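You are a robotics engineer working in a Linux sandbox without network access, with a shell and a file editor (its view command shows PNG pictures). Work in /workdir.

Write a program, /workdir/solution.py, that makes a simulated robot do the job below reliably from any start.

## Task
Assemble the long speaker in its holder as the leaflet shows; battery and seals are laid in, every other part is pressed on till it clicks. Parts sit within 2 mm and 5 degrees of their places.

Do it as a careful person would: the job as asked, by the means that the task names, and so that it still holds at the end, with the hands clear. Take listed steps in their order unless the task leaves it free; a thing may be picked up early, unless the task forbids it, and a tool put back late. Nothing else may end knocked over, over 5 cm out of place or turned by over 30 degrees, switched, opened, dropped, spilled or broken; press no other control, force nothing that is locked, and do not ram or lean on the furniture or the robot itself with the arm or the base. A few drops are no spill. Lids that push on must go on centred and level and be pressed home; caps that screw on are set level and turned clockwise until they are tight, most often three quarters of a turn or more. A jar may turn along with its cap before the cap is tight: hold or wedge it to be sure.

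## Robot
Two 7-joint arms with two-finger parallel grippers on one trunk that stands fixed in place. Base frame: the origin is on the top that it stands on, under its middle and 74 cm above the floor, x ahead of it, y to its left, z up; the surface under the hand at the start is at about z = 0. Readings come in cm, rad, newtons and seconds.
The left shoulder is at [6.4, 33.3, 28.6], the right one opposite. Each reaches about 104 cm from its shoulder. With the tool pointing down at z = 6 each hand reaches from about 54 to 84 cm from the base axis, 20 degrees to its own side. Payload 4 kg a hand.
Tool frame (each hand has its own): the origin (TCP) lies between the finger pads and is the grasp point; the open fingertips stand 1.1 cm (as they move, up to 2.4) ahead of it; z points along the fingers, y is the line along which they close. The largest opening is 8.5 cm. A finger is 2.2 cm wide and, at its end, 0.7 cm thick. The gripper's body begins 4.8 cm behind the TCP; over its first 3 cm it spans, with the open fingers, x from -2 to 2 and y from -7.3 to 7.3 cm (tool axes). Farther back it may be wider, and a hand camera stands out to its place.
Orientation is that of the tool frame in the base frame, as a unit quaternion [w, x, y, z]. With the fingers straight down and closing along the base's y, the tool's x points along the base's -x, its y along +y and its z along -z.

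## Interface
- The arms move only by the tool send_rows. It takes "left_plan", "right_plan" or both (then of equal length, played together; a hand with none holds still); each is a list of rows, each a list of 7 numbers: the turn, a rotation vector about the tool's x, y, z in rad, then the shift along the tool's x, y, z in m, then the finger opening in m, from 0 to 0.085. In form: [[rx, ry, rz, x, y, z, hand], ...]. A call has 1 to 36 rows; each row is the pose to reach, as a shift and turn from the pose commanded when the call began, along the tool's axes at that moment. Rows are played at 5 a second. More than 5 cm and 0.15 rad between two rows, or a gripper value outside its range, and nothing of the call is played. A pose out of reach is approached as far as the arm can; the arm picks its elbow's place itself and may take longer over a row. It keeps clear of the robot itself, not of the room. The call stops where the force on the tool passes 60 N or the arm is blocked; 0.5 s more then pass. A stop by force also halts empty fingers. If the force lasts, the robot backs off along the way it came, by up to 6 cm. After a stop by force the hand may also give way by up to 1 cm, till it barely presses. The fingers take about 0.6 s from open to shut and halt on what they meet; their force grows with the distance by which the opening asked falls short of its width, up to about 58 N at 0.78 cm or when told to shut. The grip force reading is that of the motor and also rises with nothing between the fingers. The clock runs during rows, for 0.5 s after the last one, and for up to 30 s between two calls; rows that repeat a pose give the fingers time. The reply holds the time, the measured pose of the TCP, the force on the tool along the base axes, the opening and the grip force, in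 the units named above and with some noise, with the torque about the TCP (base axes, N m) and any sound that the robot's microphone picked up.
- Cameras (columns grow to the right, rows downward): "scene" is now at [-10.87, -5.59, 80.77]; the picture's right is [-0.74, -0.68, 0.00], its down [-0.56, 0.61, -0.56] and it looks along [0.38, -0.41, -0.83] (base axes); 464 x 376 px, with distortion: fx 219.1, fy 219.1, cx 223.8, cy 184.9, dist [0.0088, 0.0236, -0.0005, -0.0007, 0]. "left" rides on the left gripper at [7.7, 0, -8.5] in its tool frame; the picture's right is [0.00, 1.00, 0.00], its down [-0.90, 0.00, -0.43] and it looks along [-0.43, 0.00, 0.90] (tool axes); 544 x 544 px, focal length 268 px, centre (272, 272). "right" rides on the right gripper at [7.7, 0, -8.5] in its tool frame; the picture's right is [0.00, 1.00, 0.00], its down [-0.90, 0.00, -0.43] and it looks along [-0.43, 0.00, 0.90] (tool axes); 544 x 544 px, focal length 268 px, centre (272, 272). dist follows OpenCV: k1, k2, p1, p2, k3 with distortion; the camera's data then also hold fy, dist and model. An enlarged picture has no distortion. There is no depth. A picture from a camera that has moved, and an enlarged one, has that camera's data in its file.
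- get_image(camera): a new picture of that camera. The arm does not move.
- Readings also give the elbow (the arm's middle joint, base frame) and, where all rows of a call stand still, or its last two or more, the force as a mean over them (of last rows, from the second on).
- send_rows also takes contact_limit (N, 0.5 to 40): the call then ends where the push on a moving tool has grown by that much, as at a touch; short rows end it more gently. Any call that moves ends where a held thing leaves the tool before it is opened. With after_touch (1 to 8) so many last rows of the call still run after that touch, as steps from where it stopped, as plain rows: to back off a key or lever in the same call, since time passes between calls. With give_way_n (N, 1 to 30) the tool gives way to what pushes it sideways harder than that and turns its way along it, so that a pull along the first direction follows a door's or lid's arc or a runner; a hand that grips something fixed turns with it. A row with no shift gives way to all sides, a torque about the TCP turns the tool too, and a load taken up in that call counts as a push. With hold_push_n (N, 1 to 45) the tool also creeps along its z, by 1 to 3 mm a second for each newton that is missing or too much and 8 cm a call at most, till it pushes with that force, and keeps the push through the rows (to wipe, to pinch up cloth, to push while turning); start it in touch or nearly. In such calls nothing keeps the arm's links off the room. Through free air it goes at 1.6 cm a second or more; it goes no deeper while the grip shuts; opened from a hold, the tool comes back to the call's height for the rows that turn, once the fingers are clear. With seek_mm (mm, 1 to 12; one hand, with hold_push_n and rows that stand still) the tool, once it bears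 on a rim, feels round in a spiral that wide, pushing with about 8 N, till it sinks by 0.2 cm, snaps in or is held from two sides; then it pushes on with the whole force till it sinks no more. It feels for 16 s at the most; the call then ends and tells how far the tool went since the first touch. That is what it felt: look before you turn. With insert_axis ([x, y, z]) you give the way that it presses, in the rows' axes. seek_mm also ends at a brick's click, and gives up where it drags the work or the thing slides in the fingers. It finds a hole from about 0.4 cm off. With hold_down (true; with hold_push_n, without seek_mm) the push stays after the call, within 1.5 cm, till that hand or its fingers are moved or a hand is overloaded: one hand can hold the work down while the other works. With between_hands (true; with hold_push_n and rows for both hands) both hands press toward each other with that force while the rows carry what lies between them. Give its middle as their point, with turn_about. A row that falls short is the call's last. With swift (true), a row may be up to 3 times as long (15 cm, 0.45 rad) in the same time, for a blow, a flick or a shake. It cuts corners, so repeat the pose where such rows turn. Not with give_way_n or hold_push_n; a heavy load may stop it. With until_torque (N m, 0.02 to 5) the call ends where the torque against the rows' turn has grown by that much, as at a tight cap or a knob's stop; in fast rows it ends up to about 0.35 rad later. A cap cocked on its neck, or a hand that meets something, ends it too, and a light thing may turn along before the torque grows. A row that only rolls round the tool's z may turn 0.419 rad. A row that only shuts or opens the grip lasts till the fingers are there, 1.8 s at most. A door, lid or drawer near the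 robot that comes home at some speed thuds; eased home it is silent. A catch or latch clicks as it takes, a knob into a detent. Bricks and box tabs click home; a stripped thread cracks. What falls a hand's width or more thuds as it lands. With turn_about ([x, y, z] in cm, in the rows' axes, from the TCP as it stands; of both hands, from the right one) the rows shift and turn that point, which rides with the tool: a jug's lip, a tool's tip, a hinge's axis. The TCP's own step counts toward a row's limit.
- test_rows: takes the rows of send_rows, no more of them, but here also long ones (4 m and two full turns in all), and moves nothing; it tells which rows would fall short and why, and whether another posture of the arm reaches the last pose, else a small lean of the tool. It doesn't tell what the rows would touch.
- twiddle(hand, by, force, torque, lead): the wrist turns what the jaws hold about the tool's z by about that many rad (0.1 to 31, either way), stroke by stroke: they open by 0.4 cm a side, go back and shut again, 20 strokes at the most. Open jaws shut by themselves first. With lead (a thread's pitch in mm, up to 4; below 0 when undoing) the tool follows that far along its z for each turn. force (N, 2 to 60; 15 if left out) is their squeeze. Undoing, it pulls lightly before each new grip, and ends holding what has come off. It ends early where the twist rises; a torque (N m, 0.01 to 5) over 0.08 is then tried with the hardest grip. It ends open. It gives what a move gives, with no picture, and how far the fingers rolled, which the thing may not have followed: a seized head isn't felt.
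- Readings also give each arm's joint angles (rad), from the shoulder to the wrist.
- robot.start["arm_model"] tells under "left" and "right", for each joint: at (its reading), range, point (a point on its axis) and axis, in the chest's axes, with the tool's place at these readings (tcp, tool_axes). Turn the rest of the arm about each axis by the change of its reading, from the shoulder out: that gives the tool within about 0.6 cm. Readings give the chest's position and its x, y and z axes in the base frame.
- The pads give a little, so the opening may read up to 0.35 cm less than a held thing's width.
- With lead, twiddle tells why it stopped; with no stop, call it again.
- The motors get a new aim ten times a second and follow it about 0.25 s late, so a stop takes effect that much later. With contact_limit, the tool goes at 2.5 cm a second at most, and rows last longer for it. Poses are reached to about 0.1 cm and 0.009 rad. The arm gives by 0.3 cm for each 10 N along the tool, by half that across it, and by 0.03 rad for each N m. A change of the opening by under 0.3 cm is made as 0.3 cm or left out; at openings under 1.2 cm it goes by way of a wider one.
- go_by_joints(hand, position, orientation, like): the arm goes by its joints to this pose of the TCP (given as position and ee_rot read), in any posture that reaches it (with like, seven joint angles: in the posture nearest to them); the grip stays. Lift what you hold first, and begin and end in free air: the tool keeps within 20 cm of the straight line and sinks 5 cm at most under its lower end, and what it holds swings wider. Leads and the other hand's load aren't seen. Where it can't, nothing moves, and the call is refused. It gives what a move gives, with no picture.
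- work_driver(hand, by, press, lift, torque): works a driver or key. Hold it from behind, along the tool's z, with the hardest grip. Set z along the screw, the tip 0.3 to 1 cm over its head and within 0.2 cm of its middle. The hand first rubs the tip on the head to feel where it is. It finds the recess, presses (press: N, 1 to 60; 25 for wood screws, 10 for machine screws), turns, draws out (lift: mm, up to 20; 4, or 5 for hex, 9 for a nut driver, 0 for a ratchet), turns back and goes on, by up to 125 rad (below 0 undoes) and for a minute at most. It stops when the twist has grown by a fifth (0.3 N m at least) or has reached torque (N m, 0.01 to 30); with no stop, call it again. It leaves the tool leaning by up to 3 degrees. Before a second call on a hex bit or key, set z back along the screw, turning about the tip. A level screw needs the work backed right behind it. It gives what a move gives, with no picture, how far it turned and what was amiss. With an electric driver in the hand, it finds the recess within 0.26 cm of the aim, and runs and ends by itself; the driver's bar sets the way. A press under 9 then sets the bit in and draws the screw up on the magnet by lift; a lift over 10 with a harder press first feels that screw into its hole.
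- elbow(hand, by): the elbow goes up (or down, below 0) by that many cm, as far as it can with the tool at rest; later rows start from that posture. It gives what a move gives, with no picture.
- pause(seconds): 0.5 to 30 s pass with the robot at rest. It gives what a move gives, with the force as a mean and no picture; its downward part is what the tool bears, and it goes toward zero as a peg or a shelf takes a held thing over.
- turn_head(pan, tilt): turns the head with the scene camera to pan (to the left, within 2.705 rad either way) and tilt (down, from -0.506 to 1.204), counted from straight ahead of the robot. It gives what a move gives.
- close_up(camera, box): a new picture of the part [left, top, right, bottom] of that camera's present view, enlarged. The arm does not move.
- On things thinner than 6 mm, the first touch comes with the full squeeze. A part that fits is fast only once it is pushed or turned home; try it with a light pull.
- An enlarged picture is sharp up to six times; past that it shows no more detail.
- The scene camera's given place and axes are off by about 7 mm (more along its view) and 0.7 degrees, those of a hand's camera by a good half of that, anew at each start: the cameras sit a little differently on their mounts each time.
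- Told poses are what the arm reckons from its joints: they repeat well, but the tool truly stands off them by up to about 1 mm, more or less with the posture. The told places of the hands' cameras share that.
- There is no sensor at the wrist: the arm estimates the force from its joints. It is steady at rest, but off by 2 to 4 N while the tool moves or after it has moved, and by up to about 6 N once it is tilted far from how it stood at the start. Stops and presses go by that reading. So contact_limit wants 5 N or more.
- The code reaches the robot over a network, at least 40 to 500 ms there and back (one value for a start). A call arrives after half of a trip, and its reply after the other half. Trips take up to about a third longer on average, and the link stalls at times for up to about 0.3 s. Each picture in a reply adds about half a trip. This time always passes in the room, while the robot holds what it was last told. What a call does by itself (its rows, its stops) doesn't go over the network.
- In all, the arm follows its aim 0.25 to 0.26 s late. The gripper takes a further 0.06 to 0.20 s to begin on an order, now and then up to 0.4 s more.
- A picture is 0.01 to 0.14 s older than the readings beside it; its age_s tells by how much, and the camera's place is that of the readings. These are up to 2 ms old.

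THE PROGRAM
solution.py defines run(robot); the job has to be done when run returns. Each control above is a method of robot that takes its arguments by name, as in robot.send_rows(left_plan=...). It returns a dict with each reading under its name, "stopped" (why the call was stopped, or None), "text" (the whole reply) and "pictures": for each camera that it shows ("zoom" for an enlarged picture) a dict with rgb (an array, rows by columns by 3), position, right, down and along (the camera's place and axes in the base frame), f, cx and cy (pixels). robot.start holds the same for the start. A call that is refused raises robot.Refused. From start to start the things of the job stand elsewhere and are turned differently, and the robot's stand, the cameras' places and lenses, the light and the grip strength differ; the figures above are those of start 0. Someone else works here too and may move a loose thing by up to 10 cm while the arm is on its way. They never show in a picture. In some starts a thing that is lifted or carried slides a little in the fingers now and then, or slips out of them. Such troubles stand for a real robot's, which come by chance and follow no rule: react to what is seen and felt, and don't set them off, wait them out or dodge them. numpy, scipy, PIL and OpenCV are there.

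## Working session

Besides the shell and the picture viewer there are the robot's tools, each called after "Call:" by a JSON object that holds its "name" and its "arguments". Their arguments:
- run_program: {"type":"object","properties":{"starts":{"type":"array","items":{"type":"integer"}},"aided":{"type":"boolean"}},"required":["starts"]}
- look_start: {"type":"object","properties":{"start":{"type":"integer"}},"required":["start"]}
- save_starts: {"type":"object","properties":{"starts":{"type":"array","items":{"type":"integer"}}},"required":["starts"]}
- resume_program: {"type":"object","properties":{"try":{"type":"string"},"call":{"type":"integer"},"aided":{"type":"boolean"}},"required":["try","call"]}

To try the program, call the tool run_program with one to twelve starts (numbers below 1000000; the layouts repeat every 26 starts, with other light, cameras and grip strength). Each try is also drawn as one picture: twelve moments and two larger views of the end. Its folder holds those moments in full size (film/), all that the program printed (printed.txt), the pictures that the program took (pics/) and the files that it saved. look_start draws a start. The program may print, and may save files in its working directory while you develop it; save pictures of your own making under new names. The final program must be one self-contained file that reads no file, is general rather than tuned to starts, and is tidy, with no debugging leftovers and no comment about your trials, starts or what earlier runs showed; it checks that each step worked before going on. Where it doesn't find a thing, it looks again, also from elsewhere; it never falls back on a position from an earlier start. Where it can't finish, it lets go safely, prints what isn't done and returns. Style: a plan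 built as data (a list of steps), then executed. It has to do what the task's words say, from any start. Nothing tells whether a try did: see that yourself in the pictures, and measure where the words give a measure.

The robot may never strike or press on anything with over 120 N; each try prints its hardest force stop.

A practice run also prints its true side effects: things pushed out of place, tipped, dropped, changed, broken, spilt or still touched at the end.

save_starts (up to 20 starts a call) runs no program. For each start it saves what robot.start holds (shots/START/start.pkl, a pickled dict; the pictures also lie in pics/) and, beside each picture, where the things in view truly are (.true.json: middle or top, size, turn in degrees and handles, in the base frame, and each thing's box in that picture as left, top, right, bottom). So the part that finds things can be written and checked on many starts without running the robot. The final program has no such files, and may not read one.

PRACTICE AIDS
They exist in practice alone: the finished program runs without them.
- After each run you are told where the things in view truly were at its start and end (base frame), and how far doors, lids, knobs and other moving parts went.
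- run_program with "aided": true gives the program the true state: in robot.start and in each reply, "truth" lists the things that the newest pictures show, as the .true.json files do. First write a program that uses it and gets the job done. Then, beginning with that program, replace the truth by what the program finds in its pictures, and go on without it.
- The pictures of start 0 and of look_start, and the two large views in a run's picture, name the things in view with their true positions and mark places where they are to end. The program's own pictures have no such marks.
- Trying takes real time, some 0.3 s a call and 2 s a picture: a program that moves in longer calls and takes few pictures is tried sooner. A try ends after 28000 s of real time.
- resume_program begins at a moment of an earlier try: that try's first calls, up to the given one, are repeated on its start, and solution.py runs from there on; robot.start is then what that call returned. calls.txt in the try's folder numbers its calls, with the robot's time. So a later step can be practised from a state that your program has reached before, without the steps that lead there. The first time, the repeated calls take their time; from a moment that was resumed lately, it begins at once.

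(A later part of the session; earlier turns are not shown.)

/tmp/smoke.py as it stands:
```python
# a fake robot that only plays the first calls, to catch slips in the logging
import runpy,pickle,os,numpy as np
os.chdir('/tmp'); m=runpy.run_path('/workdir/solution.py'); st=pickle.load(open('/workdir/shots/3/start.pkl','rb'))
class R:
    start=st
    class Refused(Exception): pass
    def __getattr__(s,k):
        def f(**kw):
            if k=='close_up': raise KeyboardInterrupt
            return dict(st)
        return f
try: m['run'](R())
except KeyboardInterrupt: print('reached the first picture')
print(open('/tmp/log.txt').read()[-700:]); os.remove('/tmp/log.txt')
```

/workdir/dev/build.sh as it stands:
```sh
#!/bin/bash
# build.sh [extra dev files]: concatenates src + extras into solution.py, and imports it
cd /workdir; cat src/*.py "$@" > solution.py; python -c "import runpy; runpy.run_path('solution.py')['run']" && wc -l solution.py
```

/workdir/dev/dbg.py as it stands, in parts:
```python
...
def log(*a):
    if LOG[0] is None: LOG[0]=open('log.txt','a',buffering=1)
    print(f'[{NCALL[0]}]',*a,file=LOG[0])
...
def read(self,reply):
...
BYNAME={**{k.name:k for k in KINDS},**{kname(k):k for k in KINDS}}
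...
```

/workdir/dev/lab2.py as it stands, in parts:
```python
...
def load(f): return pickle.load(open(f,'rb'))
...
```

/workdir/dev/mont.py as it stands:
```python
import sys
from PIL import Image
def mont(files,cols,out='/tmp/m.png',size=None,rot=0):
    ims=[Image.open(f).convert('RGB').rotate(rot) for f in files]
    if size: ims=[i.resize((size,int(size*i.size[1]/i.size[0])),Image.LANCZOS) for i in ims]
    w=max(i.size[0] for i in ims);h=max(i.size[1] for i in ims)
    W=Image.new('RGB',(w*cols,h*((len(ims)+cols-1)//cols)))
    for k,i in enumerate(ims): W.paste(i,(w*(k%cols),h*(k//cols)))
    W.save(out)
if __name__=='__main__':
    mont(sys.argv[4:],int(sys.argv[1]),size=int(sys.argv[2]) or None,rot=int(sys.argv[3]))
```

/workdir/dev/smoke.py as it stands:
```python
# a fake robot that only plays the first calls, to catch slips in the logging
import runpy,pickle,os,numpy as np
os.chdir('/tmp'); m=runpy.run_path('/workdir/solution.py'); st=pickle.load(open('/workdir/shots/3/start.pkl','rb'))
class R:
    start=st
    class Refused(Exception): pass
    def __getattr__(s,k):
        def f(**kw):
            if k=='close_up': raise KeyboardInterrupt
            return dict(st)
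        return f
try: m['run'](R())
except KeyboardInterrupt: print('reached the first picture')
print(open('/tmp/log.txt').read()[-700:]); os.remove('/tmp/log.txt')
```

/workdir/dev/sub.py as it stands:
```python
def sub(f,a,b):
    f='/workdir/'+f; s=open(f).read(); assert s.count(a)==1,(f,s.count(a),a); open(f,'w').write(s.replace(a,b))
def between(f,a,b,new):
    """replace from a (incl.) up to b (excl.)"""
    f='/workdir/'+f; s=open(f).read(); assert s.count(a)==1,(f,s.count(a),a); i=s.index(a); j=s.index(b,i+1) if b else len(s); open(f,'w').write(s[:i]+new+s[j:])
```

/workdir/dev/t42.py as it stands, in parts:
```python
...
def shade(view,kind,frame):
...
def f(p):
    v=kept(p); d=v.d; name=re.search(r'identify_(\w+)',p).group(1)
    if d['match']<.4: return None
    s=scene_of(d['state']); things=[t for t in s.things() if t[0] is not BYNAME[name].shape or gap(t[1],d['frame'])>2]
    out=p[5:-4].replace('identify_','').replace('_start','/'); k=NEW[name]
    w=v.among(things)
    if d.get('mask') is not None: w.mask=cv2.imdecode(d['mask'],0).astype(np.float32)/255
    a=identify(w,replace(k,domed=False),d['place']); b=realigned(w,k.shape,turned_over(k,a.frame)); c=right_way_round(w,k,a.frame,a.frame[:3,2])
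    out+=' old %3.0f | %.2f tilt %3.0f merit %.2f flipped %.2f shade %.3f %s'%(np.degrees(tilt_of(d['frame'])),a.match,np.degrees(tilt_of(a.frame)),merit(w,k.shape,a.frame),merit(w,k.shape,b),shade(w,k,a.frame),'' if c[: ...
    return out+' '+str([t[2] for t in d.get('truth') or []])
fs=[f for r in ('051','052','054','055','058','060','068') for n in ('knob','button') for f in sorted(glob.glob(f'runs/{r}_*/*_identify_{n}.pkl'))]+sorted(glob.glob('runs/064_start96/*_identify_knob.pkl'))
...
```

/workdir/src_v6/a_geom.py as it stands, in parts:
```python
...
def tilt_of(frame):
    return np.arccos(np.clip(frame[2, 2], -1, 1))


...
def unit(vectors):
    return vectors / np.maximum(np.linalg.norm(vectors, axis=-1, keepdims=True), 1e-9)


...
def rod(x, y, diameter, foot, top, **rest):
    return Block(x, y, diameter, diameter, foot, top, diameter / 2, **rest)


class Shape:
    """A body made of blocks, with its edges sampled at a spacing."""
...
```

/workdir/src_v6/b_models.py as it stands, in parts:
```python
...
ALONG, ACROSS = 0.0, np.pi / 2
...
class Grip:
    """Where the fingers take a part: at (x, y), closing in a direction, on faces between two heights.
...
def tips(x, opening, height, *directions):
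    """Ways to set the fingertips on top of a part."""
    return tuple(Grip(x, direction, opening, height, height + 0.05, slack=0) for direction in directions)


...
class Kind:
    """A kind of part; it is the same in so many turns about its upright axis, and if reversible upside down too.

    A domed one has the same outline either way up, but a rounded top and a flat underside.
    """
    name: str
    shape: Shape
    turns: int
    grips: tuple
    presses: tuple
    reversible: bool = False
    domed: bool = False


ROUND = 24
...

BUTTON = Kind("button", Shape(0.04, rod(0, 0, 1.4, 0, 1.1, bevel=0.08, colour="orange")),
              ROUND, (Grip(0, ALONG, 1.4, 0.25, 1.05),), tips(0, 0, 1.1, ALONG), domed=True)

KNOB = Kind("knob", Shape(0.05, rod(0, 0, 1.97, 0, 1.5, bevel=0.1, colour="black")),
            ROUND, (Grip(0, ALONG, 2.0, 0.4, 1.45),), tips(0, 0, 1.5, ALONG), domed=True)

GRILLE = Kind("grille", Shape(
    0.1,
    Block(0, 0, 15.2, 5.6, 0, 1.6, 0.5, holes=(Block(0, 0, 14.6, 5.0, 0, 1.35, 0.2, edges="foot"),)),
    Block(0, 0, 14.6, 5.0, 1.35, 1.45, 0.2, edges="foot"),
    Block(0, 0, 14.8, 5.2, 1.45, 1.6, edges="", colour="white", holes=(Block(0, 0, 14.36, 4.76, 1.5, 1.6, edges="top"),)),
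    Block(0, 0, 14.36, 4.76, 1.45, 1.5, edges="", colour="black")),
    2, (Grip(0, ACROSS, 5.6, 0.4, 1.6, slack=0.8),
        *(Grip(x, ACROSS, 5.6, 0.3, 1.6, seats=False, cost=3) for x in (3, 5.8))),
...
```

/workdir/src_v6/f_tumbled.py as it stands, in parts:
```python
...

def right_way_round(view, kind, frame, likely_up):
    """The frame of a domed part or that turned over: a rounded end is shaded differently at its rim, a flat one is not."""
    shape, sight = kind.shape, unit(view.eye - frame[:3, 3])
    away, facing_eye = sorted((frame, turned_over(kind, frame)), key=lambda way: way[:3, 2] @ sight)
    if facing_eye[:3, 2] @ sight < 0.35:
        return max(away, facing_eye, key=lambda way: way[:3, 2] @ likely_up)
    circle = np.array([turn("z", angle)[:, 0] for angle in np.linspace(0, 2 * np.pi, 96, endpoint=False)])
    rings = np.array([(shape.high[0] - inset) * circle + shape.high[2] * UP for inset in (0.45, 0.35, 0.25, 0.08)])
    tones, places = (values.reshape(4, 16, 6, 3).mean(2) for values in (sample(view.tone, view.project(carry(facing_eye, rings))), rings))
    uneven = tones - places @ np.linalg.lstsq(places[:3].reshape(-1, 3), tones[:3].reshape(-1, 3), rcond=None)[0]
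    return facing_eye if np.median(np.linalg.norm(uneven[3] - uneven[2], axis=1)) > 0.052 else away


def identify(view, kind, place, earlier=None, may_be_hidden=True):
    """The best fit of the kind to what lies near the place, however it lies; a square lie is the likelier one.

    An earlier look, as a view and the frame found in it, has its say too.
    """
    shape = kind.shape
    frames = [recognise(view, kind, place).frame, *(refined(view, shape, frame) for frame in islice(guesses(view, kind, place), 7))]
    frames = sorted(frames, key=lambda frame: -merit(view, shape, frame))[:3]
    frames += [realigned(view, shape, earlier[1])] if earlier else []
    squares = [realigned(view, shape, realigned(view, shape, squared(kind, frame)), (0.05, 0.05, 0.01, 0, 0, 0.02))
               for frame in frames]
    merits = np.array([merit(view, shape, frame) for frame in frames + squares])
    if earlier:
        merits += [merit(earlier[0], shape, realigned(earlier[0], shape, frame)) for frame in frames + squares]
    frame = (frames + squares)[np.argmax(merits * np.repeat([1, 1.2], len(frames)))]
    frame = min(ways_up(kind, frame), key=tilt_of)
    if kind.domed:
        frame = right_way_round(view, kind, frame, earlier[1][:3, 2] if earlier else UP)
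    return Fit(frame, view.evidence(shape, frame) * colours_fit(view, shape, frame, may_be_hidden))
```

```bash
cd /workdir; python - <<'E'
import sys; sys.path.insert(0,'dev')
from sub import *
between('src/b_models.py','BUTTON = Kind("button"','GRILLE = Kind','''BUTTON = Kind("button", Shape(
    0.04,
    rod(0, 0, 1.4, 0, 1.1, bevel=0.15, edges="top side", colour="orange"),
    rod(0, 0, 1.4, 0, 0.5, edges="foot")),
    ROUND, (Grip(0, ALONG, 1.4, 0.25, 1.05),), tips(0, 0, 1.1, ALONG), domed=True)

KNOB = Kind("knob", Shape(
    0.05,
    rod(0, 0, 1.94, 0, 1.5, bevel=0.22, edges="top side", colour="black"),
    rod(0, 0, 1.94, 0, 0.7, edges="foot")),
    ROUND, (Grip(0, ALONG, 2.0, 0.4, 1.45),), tips(0, 0, 1.5, ALONG), domed=True)

''')
sub('src/b_models.py','A domed one has the same outline either way up, but a rounded top and a flat underside.','A domed one has nearly the same outline either way up, but a rounded top and a flat underside.')
sub('src/f_tumbled.py','''def right_way_round(''','''@cache
def evened(kind):
    """A domed kind as it is sought while it is not known which end is up: with both ends alike."""
    body = kind.shape.blocks[0]
    return replace(kind, shape=Shape(kind.shape.spacing, replace(body, bevel=body.bevel / 2, edges="top foot side")))


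def right_way_round(''')
sub('src/f_tumbled.py','''    shape = kind.shape
    frames = [recognise''','''    kind = evened(kind) if kind.domed else kind
    shape = kind.shape
    frames = [recognise''')
E
python - <<'E'
s=open('/workdir/dev/t42.py').read()
a=s.index("    a=identify(w,replace"); b=s.index("    return out+' '")
s=s[:a]+"""    k=BYNAME[name]; a=identify(w,k,d['place'])
    out+=' old %.2f %3.0f | %.2f tilt %3.0f shade %.3f'%(d['match'],np.degrees(tilt_of(d['frame'])),a.match,np.degrees(tilt_of(a.frame)),shade(w,evened(k),a.frame))
"""+s[b:]
open('/workdir/dev/t42.py','w').write(s)
E
timeout 570 python dev/t42.py 2>&1 | grep -v Warn | paste - - | cut -c1-170
```

```text
051/61/093_knob old 0.49  90 | 0.63 tilt  71 shade -1.000 []	051/61/095_knob old 0.57  65 | 0.74 tilt   0 shade 0.204 []
051/61/097_knob old 0.55   0 | 0.71 tilt   0 shade 0.079 []	051/61/099_knob old 0.68   0 | 0.73 tilt   0 shade 0.066 []
052/66/085_knob old 0.70   0 | 0.72 tilt   0 shade 0.103 []	052/66/087_knob old 0.65   0 | 0.69 tilt   0 shade 0.131 []
052/66/089_knob old 0.67   0 | 0.69 tilt   0 shade 0.204 []	054/1003/149_knob old 0.61  90 | 0.60 tilt  90 shade 0.048 [85]
054/1003/151_knob old 0.60  90 | 0.63 tilt  84 shade -1.000 [85]	054/1003/156_knob old 0.69   0 | 0.65 tilt   0 shade 0.145 [0]
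054/1003/158_knob old 0.67   0 | 0.71 tilt   0 shade 0.135 [0]	054/1003/113_button old 0.78 180 | 0.78 tilt 180 shade 0.023 [180]
054/1003/115_button old 0.68 180 | 0.83 tilt 177 shade 0.004 [180]	054/1003/119_button old 0.72  90 | 0.72 tilt  90 shade -1.000 [90]
054/1003/121_button old 0.70  90 | 0.69 tilt  90 shade 0.240 [90]	054/1003/125_button old 0.72   0 | 0.72 tilt   0 shade 0.234 [0]
054/1003/127_button old 0.74   0 | 0.72 tilt   0 shade 0.207 [0]	054/1003/137_button old 0.75   0 | 0.74 tilt   0 shade 0.140 [0]
054/1003/139_button old 0.74   0 | 0.73 tilt   0 shade 0.494 [0]	054/1004/105_button old 0.65 180 | 0.66 tilt 180 shade 0.019 [180]
054/1004/107_button old 0.81 177 | 0.82 tilt 177 shade 0.021 [180]	054/1004/111_button old 0.62  90 | 0.64 tilt  90 shade -1.000 [90]
054/1004/113_button old 0.67  90 | 0.67 tilt  90 shade 0.183 [90]	054/1004/117_button old 0.65   0 | 0.64 tilt   0 shade 0.171 [0]
054/1004/119_button old 0.77   0 | 0.76 tilt   0 shade 0.132 [0]	054/1010/094_button old 0.69  27 | 0.71 tilt  27 shade 0.204 [0]
055/51/206_knob old 0.59  59 | 0.72 tilt   0 shade 0.103 []	055/51/208_knob old 0.66 180 | 0.74 tilt   0 shade 0.070 []
055/51/210_knob old 0.80   0 | 0.71 tilt   0 shade 0.399 []	055/51/212_knob old 0.68   0 | 0.74 tilt   0 shade 0.056 []
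055/71/121_button old 0.73   0 | 0.72 tilt   0 shade 0.142 []	055/71/123_button old 0.76   0 | 0.75 tilt   0 shade 0.132 []
058/1020/118_knob old 0.46  90 | 0.48 tilt  90 shade -1.000 [90]	058/1020/120_knob old 0.69  90 | 0.70 tilt  90 shade -1.000 [90]
058/1020/125_knob old 0.62   0 | 0.64 tilt   0 shade 0.095 [0]	058/1020/127_knob old 0.56   0 | 0.70 tilt   0 shade 0.072 [0]
058/1017/112_button old 0.77   0 | 0.78 tilt   0 shade 0.154 [0]	058/1017/114_button old 0.78   0 | 0.78 tilt   0 shade 0.154 [0]
058/1020/105_button old 0.74   0 | 0.74 tilt   0 shade 0.059 [0]	058/1020/107_button old 0.73   0 | 0.74 tilt   0 shade 0.063 [0]
060/77/132_knob old 0.49  34 | 0.42 tilt   0 shade 0.156 []	060/77/140_knob old 0.52  82 | 0.44 tilt   0 shade 0.221 []
060/77/142_knob old 0.47  90 | 0.54 tilt  90 shade -1.000 []	060/77/144_knob old 0.56 126 | 0.40 tilt  54 shade 0.368 []
060/77/146_knob old 0.55 126 | 0.46 tilt  55 shade -1.000 []	060/77/156_knob old 0.60  78 | 0.54 tilt  78 shade -1.000 []
060/77/158_knob old 0.56  90 | 0.68 tilt  86 shade 0.090 []	060/77/160_knob old 0.57  90 | 0.62 tilt  90 shade 0.083 []
060/77/164_knob old 0.65   0 | 0.66 tilt   0 shade 0.133 []	060/77/166_knob old 0.67   0 | 0.72 tilt   0 shade 0.121 []
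060/76/097_button old 0.81   0 | 0.81 tilt   0 shade 0.135 []	060/76/099_button old 0.77   0 | 0.77 tilt   0 shade 0.118 []
068/91/004_knob old 0.52  67 | 0.58 tilt  66 shade -1.000 [90]	068/91/006_knob old 0.74  90 | 0.72 tilt  90 shade -1.000 [90]
068/91/011_knob old 0.65   0 | 0.64 tilt   0 shade 0.225 [0]	068/91/013_knob old 0.61   0 | 0.75 tilt   0 shade 0.109 [0]
064/96/102_knob old 0.74 180 | 0.73 tilt 180 shade 0.013 []	064/96/105_knob old 0.76 180 | 0.79 tilt 178 shade 0.008 []
064/96/109_knob old 0.52  90 | 0.60 tilt  87 shade -1.000 []	064/96/111_knob old 0.61  81 | 0.57 tilt  81 shade -1.000 []
064/96/113_knob old 0.45  27 | 0.11 tilt  87 shade -1.000 []	064/96/115_knob old 0.47  27 | 0.54 tilt  90 shade -1.000 []
064/96/121_knob old 0.56  90 | 0.59 tilt  90 shade -1.000 []	064/96/123_knob old 0.63  90 | 0.64 tilt  90 shade 0.106 []
064/96/127_knob old 0.64   0 | 0.64 tilt   0 shade 0.123 []	064/96/129_knob old 0.72   0 | 0.72 tilt   0 shade 0.111 []
```

```bash
cd /workdir; cat > dev/t44.py <<'E'
exec(open('/workdir/dev/lab2.py').read())
import re,collections
R=collections.defaultdict(list)
for run in sorted(sum((glob.glob(f'runs/{r}_*') for r in sys.argv[1:]),[])):
    L=open(run+'/log.txt').read()
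    for m in re.finditer(r'FIT  sight_held match (\S+) \[([^\]]*)\]\n\[\d+\] FIND (\d+_sight_held_(\w+)) [^\n]*\n\[\d+\] FIND \S+ match (\S+)[^\n]*\n\[\d+\] LOWER \[(.*?)\]\n((?:.*(?:lower|hemmed_in) .*\n)+)',L):
        goal=np.array(m.group(6).split(),float); body=m.group(7).strip().split('\n'); at=np.array(re.search(r' \[(.*?)\] F',body[-1]).group(1).split(),float)
        d=load(f'{run}/{m.group(3)}.pkl'); pads=d['pivot']; e=(at-goal)*(1,1,0); s=np.array(m.group(2).split(),float)
        R[m.group(4)].append((float(m.group(1)),float(m.group(5)),e@unit(pads[:3,0]*(1,1,0)),e@pads[:3,1],np.hypot(*s[3:5]),sum(' lower lower' in b for b in body),(at-goal)[2]))
print('name n | held match, shell match, in at x, y, tilt, hops, z')
for k,v in R.items(): print(k,len(v),np.mean(v,0).round(3),np.std(v,0).round(3),'max hops',np.max(v,0)[5])
E
python dev/t44.py 055 060 064
```

```text
name n | held match, shell match, in at x, y, tilt, hops, z
battery 26 [ 0.68   0.687  0.033 -0.005  0.006  0.115  0.067] [0.032 0.029 0.039 0.026 0.004 0.577 0.047] max hops 3.0
clip 28 [0.725 0.73  0.024 0.001 0.02  0.679 0.015] [0.04  0.028 0.04  0.029 0.009 1.754 0.072] max hops 8.0
board 26 [ 0.619  0.688 -0.002 -0.006  0.006  0.     0.175] [0.042 0.033 0.04  0.028 0.004 0.    0.039] max hops 0.0
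module 26 [ 0.678  0.651  0.025 -0.003  0.014  1.462  0.197] [0.053 0.035 0.038 0.039 0.01  2.24  0.111] max hops 10.0
baffle 26 [ 0.614  0.633  0.016 -0.001  0.002  0.     0.167] [0.03  0.051 0.028 0.037 0.001 0.    0.058] max hops 0.0
seal 52 [ 0.747  0.633  0.006 -0.001  0.008  0.    -0.01 ] [0.029 0.036 0.029 0.034 0.007 0.    0.059] max hops 0.0
driver 52 [ 0.601  0.606 -0.003  0.002  0.005  0.     0.16 ] [0.028 0.041 0.026 0.027 0.003 0.    0.041] max hops 0.0
bass_disc 26 [ 0.674  0.622  0.007 -0.006  0.007  0.     0.154] [0.028 0.042 0.029 0.025 0.004 0.    0.028] max hops 0.0
button 26 [ 0.644  0.65   0.018 -0.011  0.016  0.577  0.136] [0.032 0.036 0.037 0.03  0.01  0.885 0.082] max hops 3.0
knob 26 [0.538 0.632 0.036 0.001 0.034 1.231 0.072] [0.069 0.043 0.039 0.036 0.019 1.31  0.05 ] max hops 4.0
grille 25 [ 0.798  0.652  0.008 -0.008  0.002  0.     0.206] [0.033 0.043 0.039 0.03  0.001 0.    0.036] max hops 0.0
```

```bash
cd /workdir; dev/build.sh dev/dbg.py && timeout 500 python dev/smoke.py 2>&1 | tail -5; df -h /workdir | tail -1; rm -rf src_v7; cp -r src src_v7
```

```text
2547 solution.py
[8] SWING l 1.17 1.45 -0.0 cpu 0.0 [-0.55, 0.609, -0.438, 0.887, 0.248, 1.688, 2.253] [0.619, 0.12, 0.0, 1.437, 0.0, 1.584, 0.799] w8.5
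[9]    l swing_to swing_to [45.83 -3.55 36.14] F [0. 0. 0.] w 8.53 g 0.1 t 0.0 j3 -0.44  
[9] SWING l 1.85 2.25 -0.0 cpu 0.0 [-0.55, 0.609, -0.438, 0.887, 0.248, 1.688, 2.253] [1.3, -0.105, 0.0, 1.705, 0.0, 1.542, 0.0] w8.5
[10]    l follow swing [45.83 -3.55 36.14] F [0. 0. 0.] w 8.53 g 0.1 t 0.0 j3 -0.44  

/dev/vda        252G   17G   66G  20% /
```

Call:
{"name": "run_program", "arguments": {"starts": [104,105,106,107,108,109,110,111,112,113,114,115]}}

```text
start 104: the program ran to its end; ended at 1194 s after 534 calls; force stops 0; side effects: none; picture: runs/070_start104/film.png
truly, at the start (base frame, cm): battery pack middle [18.1, -35.7, 0.8], turned 154.0 degrees; orange seal middle [54.3, -66.2, 0.2], turned 139.0 degrees; orange seal middle [11.0, -50.4, 0.2], turned -78.0 degrees; white battery clip middle [12.6, -14.9, 0.7], turned 143.0 degrees; circuit board middle [46.4, -16.5, 2.2], turned -94.0 degrees; red wireless module middle [31.6, -17.5, 0.5], turned -157.0 degrees; black baffle middle [40.7, -36.5, 0.9], turned 77.0 degrees; bar driver middle [33.9, -59.8, 1.3], turned -92.0 degrees; bar driver middle [19.0, -45.7, 1.3], turned 37.0 degrees; silver bass disc middle [22.9, -72.0, 0.8], turned 161.0 degrees; ribbed volume knob middle [15.5, -78.4, 0.8], turned -88.0 degrees; orange power button middle [20.8, -59.7, 0.6], turned 5.0 degrees; long grille middle [42.8, -56.8, 0.8], turned -88.0 degrees; header card middle [36.5, -8.8, 7.4], turned -180.0 degrees; short divider middle [43.6, 0.8, 2.1], turned -180.0 degrees; long divider middle [36.5, -5.6, 2.1], turned -180.0 degrees
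truly, at the end (base frame, cm): circuit board middle [29.0, -44.8, 4.0], turned -90.0 degrees; red wireless module middle [29.0, -42.1, 2.5], turned 90.0 degrees; black baffle middle [29.0, -40.0, 5.1], turned -90.0 degrees; ribbed volume knob middle [30.1, -47.6, 6.2], turned -57.0 degrees; orange power button middle [27.5, -47.6, 6.0], turned 34.0 degrees; long grille middle [29.0, -38.1, 6.1], turned -90.0 degrees; long grey shell middle [29.0, -40.0, 2.8], turned -90.0 degrees
The speaker is assembled.
real 1350 calls 534

start 105: the program ran to its end; ended at 1183 s after 563 calls; force stops 0; side effects: none; picture: runs/070_start105/film.png
truly, at the start (base frame, cm): battery pack middle [30.4, -23.1, 0.8], turned 140.0 degrees; orange seal middle [31.7, -77.4, 0.2], turned -42.0 degrees; orange seal middle [47.1, -69.6, 0.2], turned -76.0 degrees; white battery clip middle [19.3, -32.0, 0.7], turned -74.0 degrees; circuit board middle [41.3, -18.0, 2.2], turned 13.0 degrees; red wireless module middle [37.4, -30.4, 0.5], turned 38.0 degrees; black baffle middle [43.7, -34.0, 0.9], turned 88.0 degrees; bar driver middle [11.9, -52.0, 1.3], turned 104.0 degrees; bar driver middle [16.6, -42.9, 1.3], turned 111.0 degrees; silver bass disc middle [23.4, -77.3, 0.8], turned 1.0 degrees; ribbed volume knob middle [19.7, -59.0, 0.8], turned -7.0 degrees; orange power button middle [37.9, -36.3, 0.6], turned 51.0 degrees; long grille middle [41.5, -55.8, 0.8], turned -108.0 degrees; header card middle [36.5, -8.8, 7.4], turned -180.0 degrees; short divider middle [43.6, 0.8, 2.1], turned -180.0 degrees; small red speaker middle [44.5, 10.0, 3.4], turned -86.0 degrees
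truly, at the end (base frame, cm): battery pack middle [29.0, -35.0, 2.0], turned 90.0 degrees; circuit board middle [29.0, -44.8, 4.0], turned -90.0 degrees; red wireless module middle [29.0, -42.1, 2.5], turned -90.0 degrees; black baffle middle [29.0, -40.0, 5.1], turned -90.0 degrees; ribbed volume knob middle [30.1, -47.6, 6.2], turned 8.0 degrees; orange power button middle [27.5, -47.6, 6.0], turned 8.0 degrees; long grille middle [29.0, -38.1, 6.1], turned -90.0 degrees; long grey shell middle [29.0, -40.0, 2.8], turned -90.0 degrees
battery: it is no longer where it was
The speaker is assembled.
real 1361 calls 563

start 106: the program ran to its end; ended at 1735 s after 715 calls; force stops 0; side effects: none; picture: runs/070_start106/film.png
truly, at the start (base frame, cm): battery pack middle [18.2, -24.5, 0.8], turned -62.0 degrees; orange seal middle [46.3, -39.2, 0.2], turned 84.0 degrees; orange seal middle [43.2, -79.5, 0.2], turned -25.0 degrees; white battery clip middle [32.0, -17.8, 0.7], turned -69.0 degrees; circuit board middle [38.7, -29.5, 2.2], turned 48.0 degrees; black baffle middle [17.9, -14.4, 0.9], turned -5.0 degrees; bar driver middle [17.3, -34.8, 1.3], turned 3.0 degrees; bar driver middle [47.0, -70.8, 1.3], turned 178.0 degrees; silver bass disc middle [12.7, -71.4, 0.8], turned -75.0 degrees; orange power button middle [43.8, -50.2, 0.6], turned 116.0 degrees; long grille middle [34.3, -62.4, 0.8], turned -95.0 degrees; header card middle [36.5, -8.8, 7.4], turned -180.0 degrees; short divider middle [43.6, 0.8, 2.1], turned -180.0 degrees; long divider middle [36.5, -5.6, 2.1], turned -180.0 degrees; leaflet middle [62.9, 17.0, 13.3], turned -90.0 degrees; small red speaker middle [44.5, 10.0, 3.4], turned -86.0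 degrees
truly, at the end (base frame, cm): orange seal middle [29.0, -33.3, 5.5], turned 99.0 degrees; white battery clip middle [29.0, -36.4, 2.6], turned -90.0 degrees; circuit board middle [29.0, -44.8, 4.0], turned -90.0 degrees; black baffle middle [29.0, -40.0, 5.1], turned -90.0 degrees; ribbed volume knob middle [30.0, -47.6, 6.2], turned -123.0 degrees; orange power button middle [27.4, -47.6, 6.0], turned 101.0 degrees; long grille middle [29.0, -38.1, 6.1], turned -90.0 degrees; long grey shell middle [29.0, -40.0, 2.8], turned -90.0 degrees
first driver: it is not between the fingers
first driver: it is no longer where it was
first driver: it is not between the fingers
grille: it is not between the fingers
The speaker is assembled.
real 2070 calls 715

start 107: the program ran to its end; ended at 1377 s after 570 calls; force stops 0; side effects: none; picture: runs/070_start107/film.png
truly, at the start (base frame, cm): battery pack middle [20.8, -22.1, 0.8], turned -117.0 degrees; orange seal middle [51.9, -70.1, 0.2], turned 52.0 degrees; orange seal middle [16.3, -77.5, 0.2], turned 178.0 degrees; white battery clip middle [14.5, -32.5, 0.7], turned 101.0 degrees; circuit board middle [38.2, -17.7, 2.2], turned -147.0 degrees; red wireless module middle [29.8, -22.8, 0.5], turned 22.0 degrees; black baffle middle [39.4, -38.2, 0.9], turned -94.0 degrees; bar driver middle [26.4, -74.3, 1.3], turned -21.0 degrees; bar driver middle [13.8, -42.1, 1.3], turned 47.0 degrees; silver bass disc middle [10.7, -64.7, 0.8], turned 7.0 degrees; ribbed volume knob middle [43.9, -53.2, 0.8], turned -127.0 degrees; orange power button middle [28.1, -63.0, 0.6], turned -2.0 degrees; long grille middle [34.9, -65.2, 0.8], turned -82.0 degrees; header card middle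 [36.5, -8.8, 7.4], turned -180.0 degrees; long divider middle [36.5, -5.6, 2.1], turned -180.0 degrees; price card middle [30.0, -2.4, 2.4], turned -180.0 degrees
truly, at the end (base frame, cm): battery pack middle [29.0, -35.0, 2.0], turned 90.0 degrees; circuit board middle [29.1, -44.8, 4.0], turned -90.0 degrees; red wireless module middle [29.0, -42.1, 2.5], turned -90.0 degrees; black baffle middle [29.0, -40.0, 5.1], turned -90.0 degrees; ribbed volume knob middle [30.2, -47.5, 6.2], turned -141.0 degrees; orange power button middle [27.6, -47.6, 6.0], turned 28.0 degrees; long grille middle [29.0, -38.1, 6.1], turned -90.0 degrees; long grey shell middle [29.0, -40.0, 2.8], turned -90.0 degrees
grille: it is not between the fingers
The speaker is assembled.
real 1531 calls 570

start 108: the program ran to its end; ended at 1300 s after 633 calls; force stops 1, the hardest at 60 N; side effects: none; picture: runs/070_start108/film.png
truly, at the start (base frame, cm): battery pack middle [16.6, -38.6, 0.8], turned 91.0 degrees; orange seal middle [22.9, -59.1, 0.2], turned -60.0 degrees; orange seal middle [21.6, -68.2, 0.2], turned 8.0 degrees; white battery clip middle [32.4, -22.2, 0.7], turned -75.0 degrees; circuit board middle [39.9, -19.4, 2.2], turned -48.0 degrees; red wireless module middle [19.1, -29.1, 0.5], turned -20.0 degrees; black baffle middle [40.0, -36.9, 0.9], turned -94.0 degrees; bar driver middle [31.4, -70.8, 1.3], turned 104.0 degrees; bar driver middle [26.6, -78.4, 1.3], turned -160.0 degrees; silver bass disc middle [18.5, -51.9, 0.8], turned -118.0 degrees; ribbed volume knob middle [16.2, -84.1, 0.8], turned 158.0 degrees; orange power button middle [38.0, -52.1, 0.6], turned 155.0 degrees; long grille middle [41.5, -63.8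, 0.8], turned 69.0 degrees; header card middle [36.5, -8.8, 7.4], turned -180.0 degrees; short divider middle [43.6, 0.8, 2.1], turned -180.0 degrees; small red speaker middle [44.5, 10.0, 3.4], turned -86.0 degrees
truly, at the end (base frame, cm): white battery clip middle [29.1, -36.3, 2.6], turned -90.0 degrees; circuit board middle [29.1, -44.7, 4.0], turned -90.0 degrees; black baffle middle [29.1, -39.9, 5.1], turned -90.0 degrees; ribbed volume knob middle [30.1, -47.6, 6.2], turned 177.0 degrees; orange power button middle [27.5, -47.5, 6.0], turned 154.0 degrees; long grille middle [29.1, -38.0, 6.1], turned 90.0 degrees; long grey shell middle [29.1, -39.9, 2.8], turned -90.0 degrees
battery clip: it does not go in
module: it does not go in
The speaker is assembled.
real 1511 calls 633

start 109: the program ran to its end; ended at 1312 s after 629 calls; force stops 0; side effects: none; picture: runs/070_start109/film.png
truly, at the start (base frame, cm): battery pack middle [10.0, 8.0, 0.8], turned 83.0 degrees; orange seal middle [5.9, -7.9, 0.2], turned -67.0 degrees; orange seal middle [17.2, -29.8, 0.2], turned 93.0 degrees; circuit board middle [27.5, 3.0, 2.2], turned -108.0 degrees; black baffle middle [36.1, 0.2, 0.9], turned 94.0 degrees; bar driver middle [32.0, -16.7, 1.3], turned 76.0 degrees; bar driver middle [-2.4, -44.0, 1.3], turned 145.0 degrees; silver bass disc middle [8.8, -20.7, 0.8], turned -97.0 degrees; ribbed volume knob middle [2.8, -23.0, 0.8], turned -72.0 degrees; orange power button middle [40.1, -43.2, 0.6], turned -149.0 degrees; long grille middle [26.5, -38.1, 0.8], turned 71.0 degrees; leaflet middle [52.2, -13.5, 13.3], turned -89.0 degrees; header card middle [26.5, 21.2, 7.4], turned -180.0 degrees
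truly, at the end (base frame, cm): black baffle middle [19.0, -10.0, 5.1], turned -90.0 degrees; bar driver middle [19.0, -3.4, 5.2], turned 61.0 degrees; ribbed volume knob middle [20.1, -17.6, 6.2], turned -112.0 degrees; long grille middle [19.0, -8.1, 6.1], turned -90.0 degrees; blue display tray middle [20.2, 47.0, 2.1], turned -90.0 degrees; small yellow speaker middle [34.5, 61.0, 3.4], turned -95.0 degrees; small blue speaker middle [34.5, 50.5, 3.4], turned -87.0 degrees
second driver: it is not between the fingers
grille: it is no longer where it was
The speaker is assembled.
real 1628 calls 629

start 110: the program ran to its end; ended at 1222 s after 577 calls; force stops 0; side effects: none; picture: runs/070_start110/film.png
truly, at the start (base frame, cm): battery pack middle [14.6, 8.0, 0.8], turned -115.0 degrees; orange seal middle [36.6, -35.5, 0.2], turned -74.0 degrees; orange seal middle [15.5, -29.7, 0.2], turned 106.0 degrees; white battery clip middle [22.9, 5.2, 0.7], turned 62.0 degrees; circuit board middle [32.7, 5.7, 2.2], turned -76.0 degrees; red wireless module middle [25.6, 11.1, 0.5], turned -89.0 degrees; black baffle middle [32.5, -13.3, 0.9], turned -58.0 degrees; bar driver middle [23.0, -27.7, 1.3], turned -6.0 degrees; bar driver middle [27.2, -42.4, 1.3], turned -120.0 degrees; silver bass disc middle [38.9, -27.1, 0.8], turned 121.0 degrees; ribbed volume knob middle [24.3, -35.2, 0.8], turned 3.0 degrees; long grille middle [2.0, -15.3, 0.8], turned 124.0 degrees; leaflet middle [52.9, -10.0, 13.3], turned -90.0 degrees; header card middle [26.5, 21.2, 7.4], turned -180.0 degrees; long divider middle [26.5, 24.4, 2.1], turned -180.0 degrees; short divider middle [33.6, 30.8, 2.1], turned -180.0 degrees
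truly, at the end (base frame, cm): circuit board middle [19.0, -14.8, 4.0], turned -90.0 degrees; black baffle middle [19.0, -10.0, 5.1], turned -90.0 degrees; silver bass disc middle [19.0, -8.1, 5.6], turned 151.0 degrees; ribbed volume knob middle [20.1, -17.6, 6.2], turned 48.0 degrees; orange power button middle [17.5, -17.6, 6.0], turned 154.0 degrees; long grille middle [19.0, -8.1, 6.1], turned -90.0 degrees; blue display tray middle [20.2, 47.0, 2.1], turned -90.0 degrees; small yellow speaker middle [34.5, 61.0, 3.4], turned -95.0 degrees; small blue speaker middle [34.5, 50.5, 3.4], turned -87.0 degrees
The speaker is assembled.
real 1460 calls 577

start 111: the program ran to its end; ended at 1251 s after 534 calls; force stops 0; side effects: none; picture: runs/070_start111/film.png
truly, at the start (base frame, cm): battery pack middle [18.9, -29.6, 0.8], turned 26.0 degrees; orange seal middle [15.6, -66.0, 0.2], turned 139.0 degrees; orange seal middle [37.9, -85.0, 0.2], turned 49.0 degrees; white battery clip middle [46.7, -43.7, 0.7], turned 9.0 degrees; circuit board middle [29.7, -26.8, 2.2], turned -176.0 degrees; red wireless module middle [13.2, -44.6, 0.5], turned -77.0 degrees; black baffle middle [40.9, -43.9, 0.9], turned -89.0 degrees; bar driver middle [28.2, -82.9, 1.3], turned -89.0 degrees; bar driver middle [17.1, -54.1, 1.3], turned 80.0 degrees; silver bass disc middle [8.4, -68.3, 0.8], turned 153.0 degrees; orange power button middle [30.3, -75.3, 0.6], turned 71.0 degrees; long grille middle [39.7, -72.1, 0.8], turned 91.0 degrees; leaflet middle [62.9, 7.0, 13.3], turned -90.0 degrees; small red speaker middle [44.5, 0.0, 3.4], turned -86.0 degrees; short divider middle [43.6, -9.2, 2.1], turned -180.0 degrees; header card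 middle [36.5, -18.8, 7.4], turned -180.0 degrees
truly, at the end (base frame, cm): white battery clip middle [29.0, -46.3, 2.6], turned 91.0 degrees; circuit board middle [29.0, -54.7, 4.0], turned -90.0 degrees; black baffle middle [29.0, -49.9, 5.1], turned -90.0 degrees; ribbed volume knob middle [30.1, -57.5, 6.2], turned -30.0 degrees; orange power button middle [27.5, -57.6, 6.0], turned 86.0 degrees; long grille middle [29.0, -48.0, 6.1], turned 90.0 degrees; long grey shell middle [29.0, -49.9, 2.8], turned -90.0 degrees
battery clip: it is not between the fingers
The speaker is assembled.
real 1453 calls 534

start 112: the program ran to its end; ended at 1293 s after 649 calls; force stops 0; side effects: none; picture: runs/070_start112/film.png
truly, at the start (base frame, cm): battery pack middle [9.2, 5.3, 0.8], turned 124.0 degrees; orange seal middle [19.1, -49.0, 0.2], turned -60.0 degrees; orange seal middle [8.5, -6.0, 0.2], turned -70.0 degrees; white battery clip middle [15.5, 6.6, 0.7], turned 167.0 degrees; circuit board middle [24.6, 13.2, 2.2], turned 176.0 degrees; red wireless module middle [31.0, 7.2, 0.5], turned 143.0 degrees; black baffle middle [30.6, -8.2, 0.9], turned -103.0 degrees; bar driver middle [-6.5, -19.0, 1.3], turned -178.0 degrees; bar driver middle [19.0, -23.9, 1.3], turned -147.0 degrees; silver bass disc middle [28.9, -43.5, 0.8], turned 15.0 degrees; ribbed volume knob middle [2.6, -11.1, 0.8], turned -109.0 degrees; long grille middle [29.7, -27.8, 0.8], turned -107.0 degrees; leaflet middle [52.9, -10.0, 13.3], turned -90.0 degrees; header card middle [26.5, 21.2, 7.4], turned -180.0 degrees; long grey shell middle [19.0, -10.0, 2.8], turned -90.0 degrees
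truly, at the end (base frame, cm): circuit board middle [19.0, -14.8, 4.0], turned -90.0 degrees; red wireless module middle [19.0, -12.1, 2.5], turned -90.0 degrees; black baffle middle [19.0, -10.0, 5.1], turned -90.0 degrees; bar driver middle [19.0, -3.4, 5.2], turned -131.0 degrees; ribbed volume knob middle [20.1, -17.6, 6.2], turned -83.0 degrees; long grille middle [19.0, -8.1, 6.1], turned -90.0 degrees; blue display tray middle [20.2, 47.0, 2.1], turned -90.0 degrees; small yellow speaker middle [34.5, 61.0, 3.4], turned -95.0 degrees; small blue speaker middle [34.5, 50.5, 3.4], turned -87.0 degrees
button: it is not between the fingers
The speaker is assembled.
real 1641 calls 649

start 113: the program ran to its end; ended at 1166 s after 572 calls; force stops 0; side effects: none; picture: runs/070_start113/film.png
truly, at the start (base frame, cm): battery pack middle [26.8, -32.5, 0.8], turned -43.0 degrees; orange seal middle [37.0, -78.1, 0.2], turned -42.0 degrees; orange seal middle [12.6, -53.8, 0.2], turned -170.0 degrees; white battery clip middle [20.0, -30.4, 0.7], turned 134.0 degrees; circuit board middle [15.9, -45.7, 2.2], turned 175.0 degrees; red wireless module middle [49.7, -54.0, 0.5], turned 14.0 degrees; black baffle middle [41.6, -32.4, 0.9], turned -103.0 degrees; bar driver middle [38.4, -66.8, 1.3], turned 64.0 degrees; bar driver middle [22.7, -68.1, 1.3], turned -176.0 degrees; silver bass disc middle [9.9, -67.4, 0.8], turned 119.0 degrees; orange power button middle [40.6, -85.8, 0.6], turned 20.0 degrees; long grille middle [47.3, -66.6, 0.8], turned 103.0 degrees; header card middle [36.5, -18.8, 7.4], turned -180.0 degrees; short divider middle [43.6, -9.2, 2.1], turned -180.0 degrees; small red speaker middle [44.5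, 0.0, 3.4], turned -86.0 degrees; long divider middle [36.5, -15.6, 2.1], turned -180.0 degrees
truly, at the end (base frame, cm): battery pack middle [29.0, -45.0, 2.0], turned -90.0 degrees; black baffle middle [29.0, -50.0, 5.1], turned -90.0 degrees; ribbed volume knob middle [30.1, -57.6, 6.2], turned 32.0 degrees; orange power button middle [27.5, -57.5, 6.0], turned 36.0 degrees; long grille middle [29.0, -48.1, 6.1], turned 90.0 degrees; long grey shell middle [29.0, -50.0, 2.8], turned -90.0 degrees
board: the fingers meet something
module: it is no longer where it was
The speaker is assembled.
real 1429 calls 572

start 114: the program ran to its end; ended at 1406 s after 518 calls; force stops 10, the hardest at 69 N; side effects: none; picture: runs/070_start114/film.png
truly, at the start (base frame, cm): battery pack middle [17.8, -25.4, 0.8], turned -155.0 degrees; orange seal middle [39.6, -77.6, 0.2], turned 36.0 degrees; orange seal middle [53.2, -68.9, 0.2], turned -63.0 degrees; white battery clip middle [22.9, -32.1, 0.7], turned -26.0 degrees; circuit board middle [10.5, -14.4, 2.2], turned 43.0 degrees; red wireless module middle [29.6, -13.1, 0.5], turned 11.0 degrees; black baffle middle [40.4, -28.1, 0.9], turned 106.0 degrees; bar driver middle [47.9, -49.3, 1.3], turned -150.0 degrees; ribbed volume knob middle [17.4, -77.6, 0.8], turned -34.0 degrees; orange power button middle [47.5, -41.7, 0.6], turned -126.0 degrees; long grille middle [39.4, -59.2, 0.8], turned -89.0 degrees; leaflet middle [62.4, -38.7, 13.3], turned -89.0 degrees; header card middle [36.5, -8.8, 7.4], turned -180.0 degrees; short divider middle [43.6, 0.8, 2.1], turned -180.0 degrees; small red speaker middle [44.5, 10.0, 3.4], turned -86.0 degrees; long divider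 middle [36.5, -5.6, 2.1], turned -180.0 degrees
truly, at the end (base frame, cm): orange seal middle [41.0, -40.2, 5.5], turned 4.0 degrees; orange seal middle [40.1, -37.3, 5.0], turned 77.0 degrees; white battery clip middle [39.5, -40.5, 2.3], turned -103.0 degrees; circuit board middle [37.6, -48.6, 4.5], turned -103.0 degrees; red wireless module middle [38.2, -46.1, 2.8], turned 78.0 degrees; black baffle middle [38.7, -43.8, 5.2], turned -103.0 degrees; bar driver middle [47.9, -49.3, 1.3], turned -150.0 degrees; bar driver middle [15.7, -54.7, 1.3], turned 7.0 degrees; silver bass disc middle [24.6, -60.7, 0.8], turned 95.0 degrees; ribbed volume knob middle [17.4, -77.6, 0.8], turned -34.0 degrees; orange power button middle [47.5, -41.7, 0.6], turned -126.0 degrees; long grille middle [39.4, -59.2, 0.8], turned -89.0 degrees
first seal: it lies askew
first seal: it is not between the fingers
first seal: the shell is not to be seen
first seal: it is not between the fingers
first seal: it is no longer where it was
first seal: it is no longer where it was
first seal: the shell is not to be seen
first seal: the right hand did not arrive: stopped in row 22 (right hand): the force on the tool passed its limit at 69 N (the readings are from after the stop); the commanded pose is now the measured one
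first seal: the right hand did not arrive: stopped in row 7 (right hand): the force on the tool passed its limit at 63 N (the readings are from after the stop); the commanded pose is now the measured one
first seal: the right hand did not arrive: stopped in row 7 (right hand): the force on the tool passed its limit at 63 N (the readings are from after the stop); the commanded pose is now the measured one
first seal: the right hand did not arrive: stopped in row 7 (right hand): the force on the tool passed its limit at 64 N (the readings are from after the stop); the commanded pose is now the measured one
first seal: the right hand did not arrive: stopped in row 7 (right hand): the force on the tool passed its limit at 64 N (the readings are from after the stop); the commanded pose is now the measured one
first seal: the right hand did not arrive: stopped in row 7 (right hand): the force on the tool passed its limit at 62 N (the readings are from after the stop); the commanded pose is now the measured one
first seal: the right hand did not arrive: stopped in row 2 (right hand): the force on the tool passed its limit at 65 N (the readings are from after the stop); the commanded pose is now the measured one
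first seal: the right hand did not arrive: stopped in row 2 (right hand): the force on the tool passed its limit at 67 N (the readings are from after the stop); the commanded pose is now the measured one
first seal: the right hand did not arrive: stopped in row 9 (right hand): the force on the tool passed its limit at 60 N (the readings are from after the stop); the commanded pose is now the measured one
Stopped: the first seal could not be put in
Not done: first seal, second seal, first driver, second driver, bass disc, button, knob, grille.
real 1867 calls 518

start 115: the program ran to its end; ended at 1342 s after 556 calls; force stops 0; side effects: none; picture: runs/070_start115/film.png
truly, at the start (base frame, cm): battery pack middle [6.5, -14.5, 0.8], turned -107.0 degrees; orange seal middle [9.1, -65.8, 0.2], turned -44.0 degrees; orange seal middle [36.4, -61.3, 0.2], turned 10.0 degrees; white battery clip middle [21.1, -52.1, 0.7], turned 77.0 degrees; circuit board middle [26.5, -23.1, 2.2], turned -116.0 degrees; red wireless module middle [19.5, -16.2, 0.5], turned 89.0 degrees; black baffle middle [42.0, -22.4, 0.9], turned -63.0 degrees; bar driver middle [25.5, -60.4, 1.3], turned -158.0 degrees; bar driver middle [53.5, -66.0, 1.3], turned 40.0 degrees; ribbed volume knob middle [37.9, -54.1, 0.8], turned -92.0 degrees; orange power button middle [27.7, -54.7, 0.6], turned -121.0 degrees; long grille middle [16.4, -35.8, 0.8], turned -97.0 degrees; header card middle [36.5, -8.8, 7.4], turned -180.0 degrees; short divider middle [43.6, 0.8, 2.1], turned -180.0 degrees; long divider middle [36.5, -5.6, 2.1], turned -180.0 degrees; long grey shell middle [29.0, -40.0, 2.8], turned -90.0 degrees
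truly, at the end (base frame, cm): circuit board middle [29.0, -44.8, 4.0], turned -90.0 degrees; black baffle middle [29.0, -40.0, 5.1], turned -90.0 degrees; ribbed volume knob middle [30.1, -47.6, 6.2], turned -108.0 degrees; orange power button middle [27.5, -47.6, 6.0], turned -105.0 degrees; long grille middle [29.0, -38.1, 6.1], turned -90.0 degrees; long grey shell middle [29.0, -40.0, 2.8], turned -90.0 degrees
The speaker is assembled.
real 1495 calls 556
```

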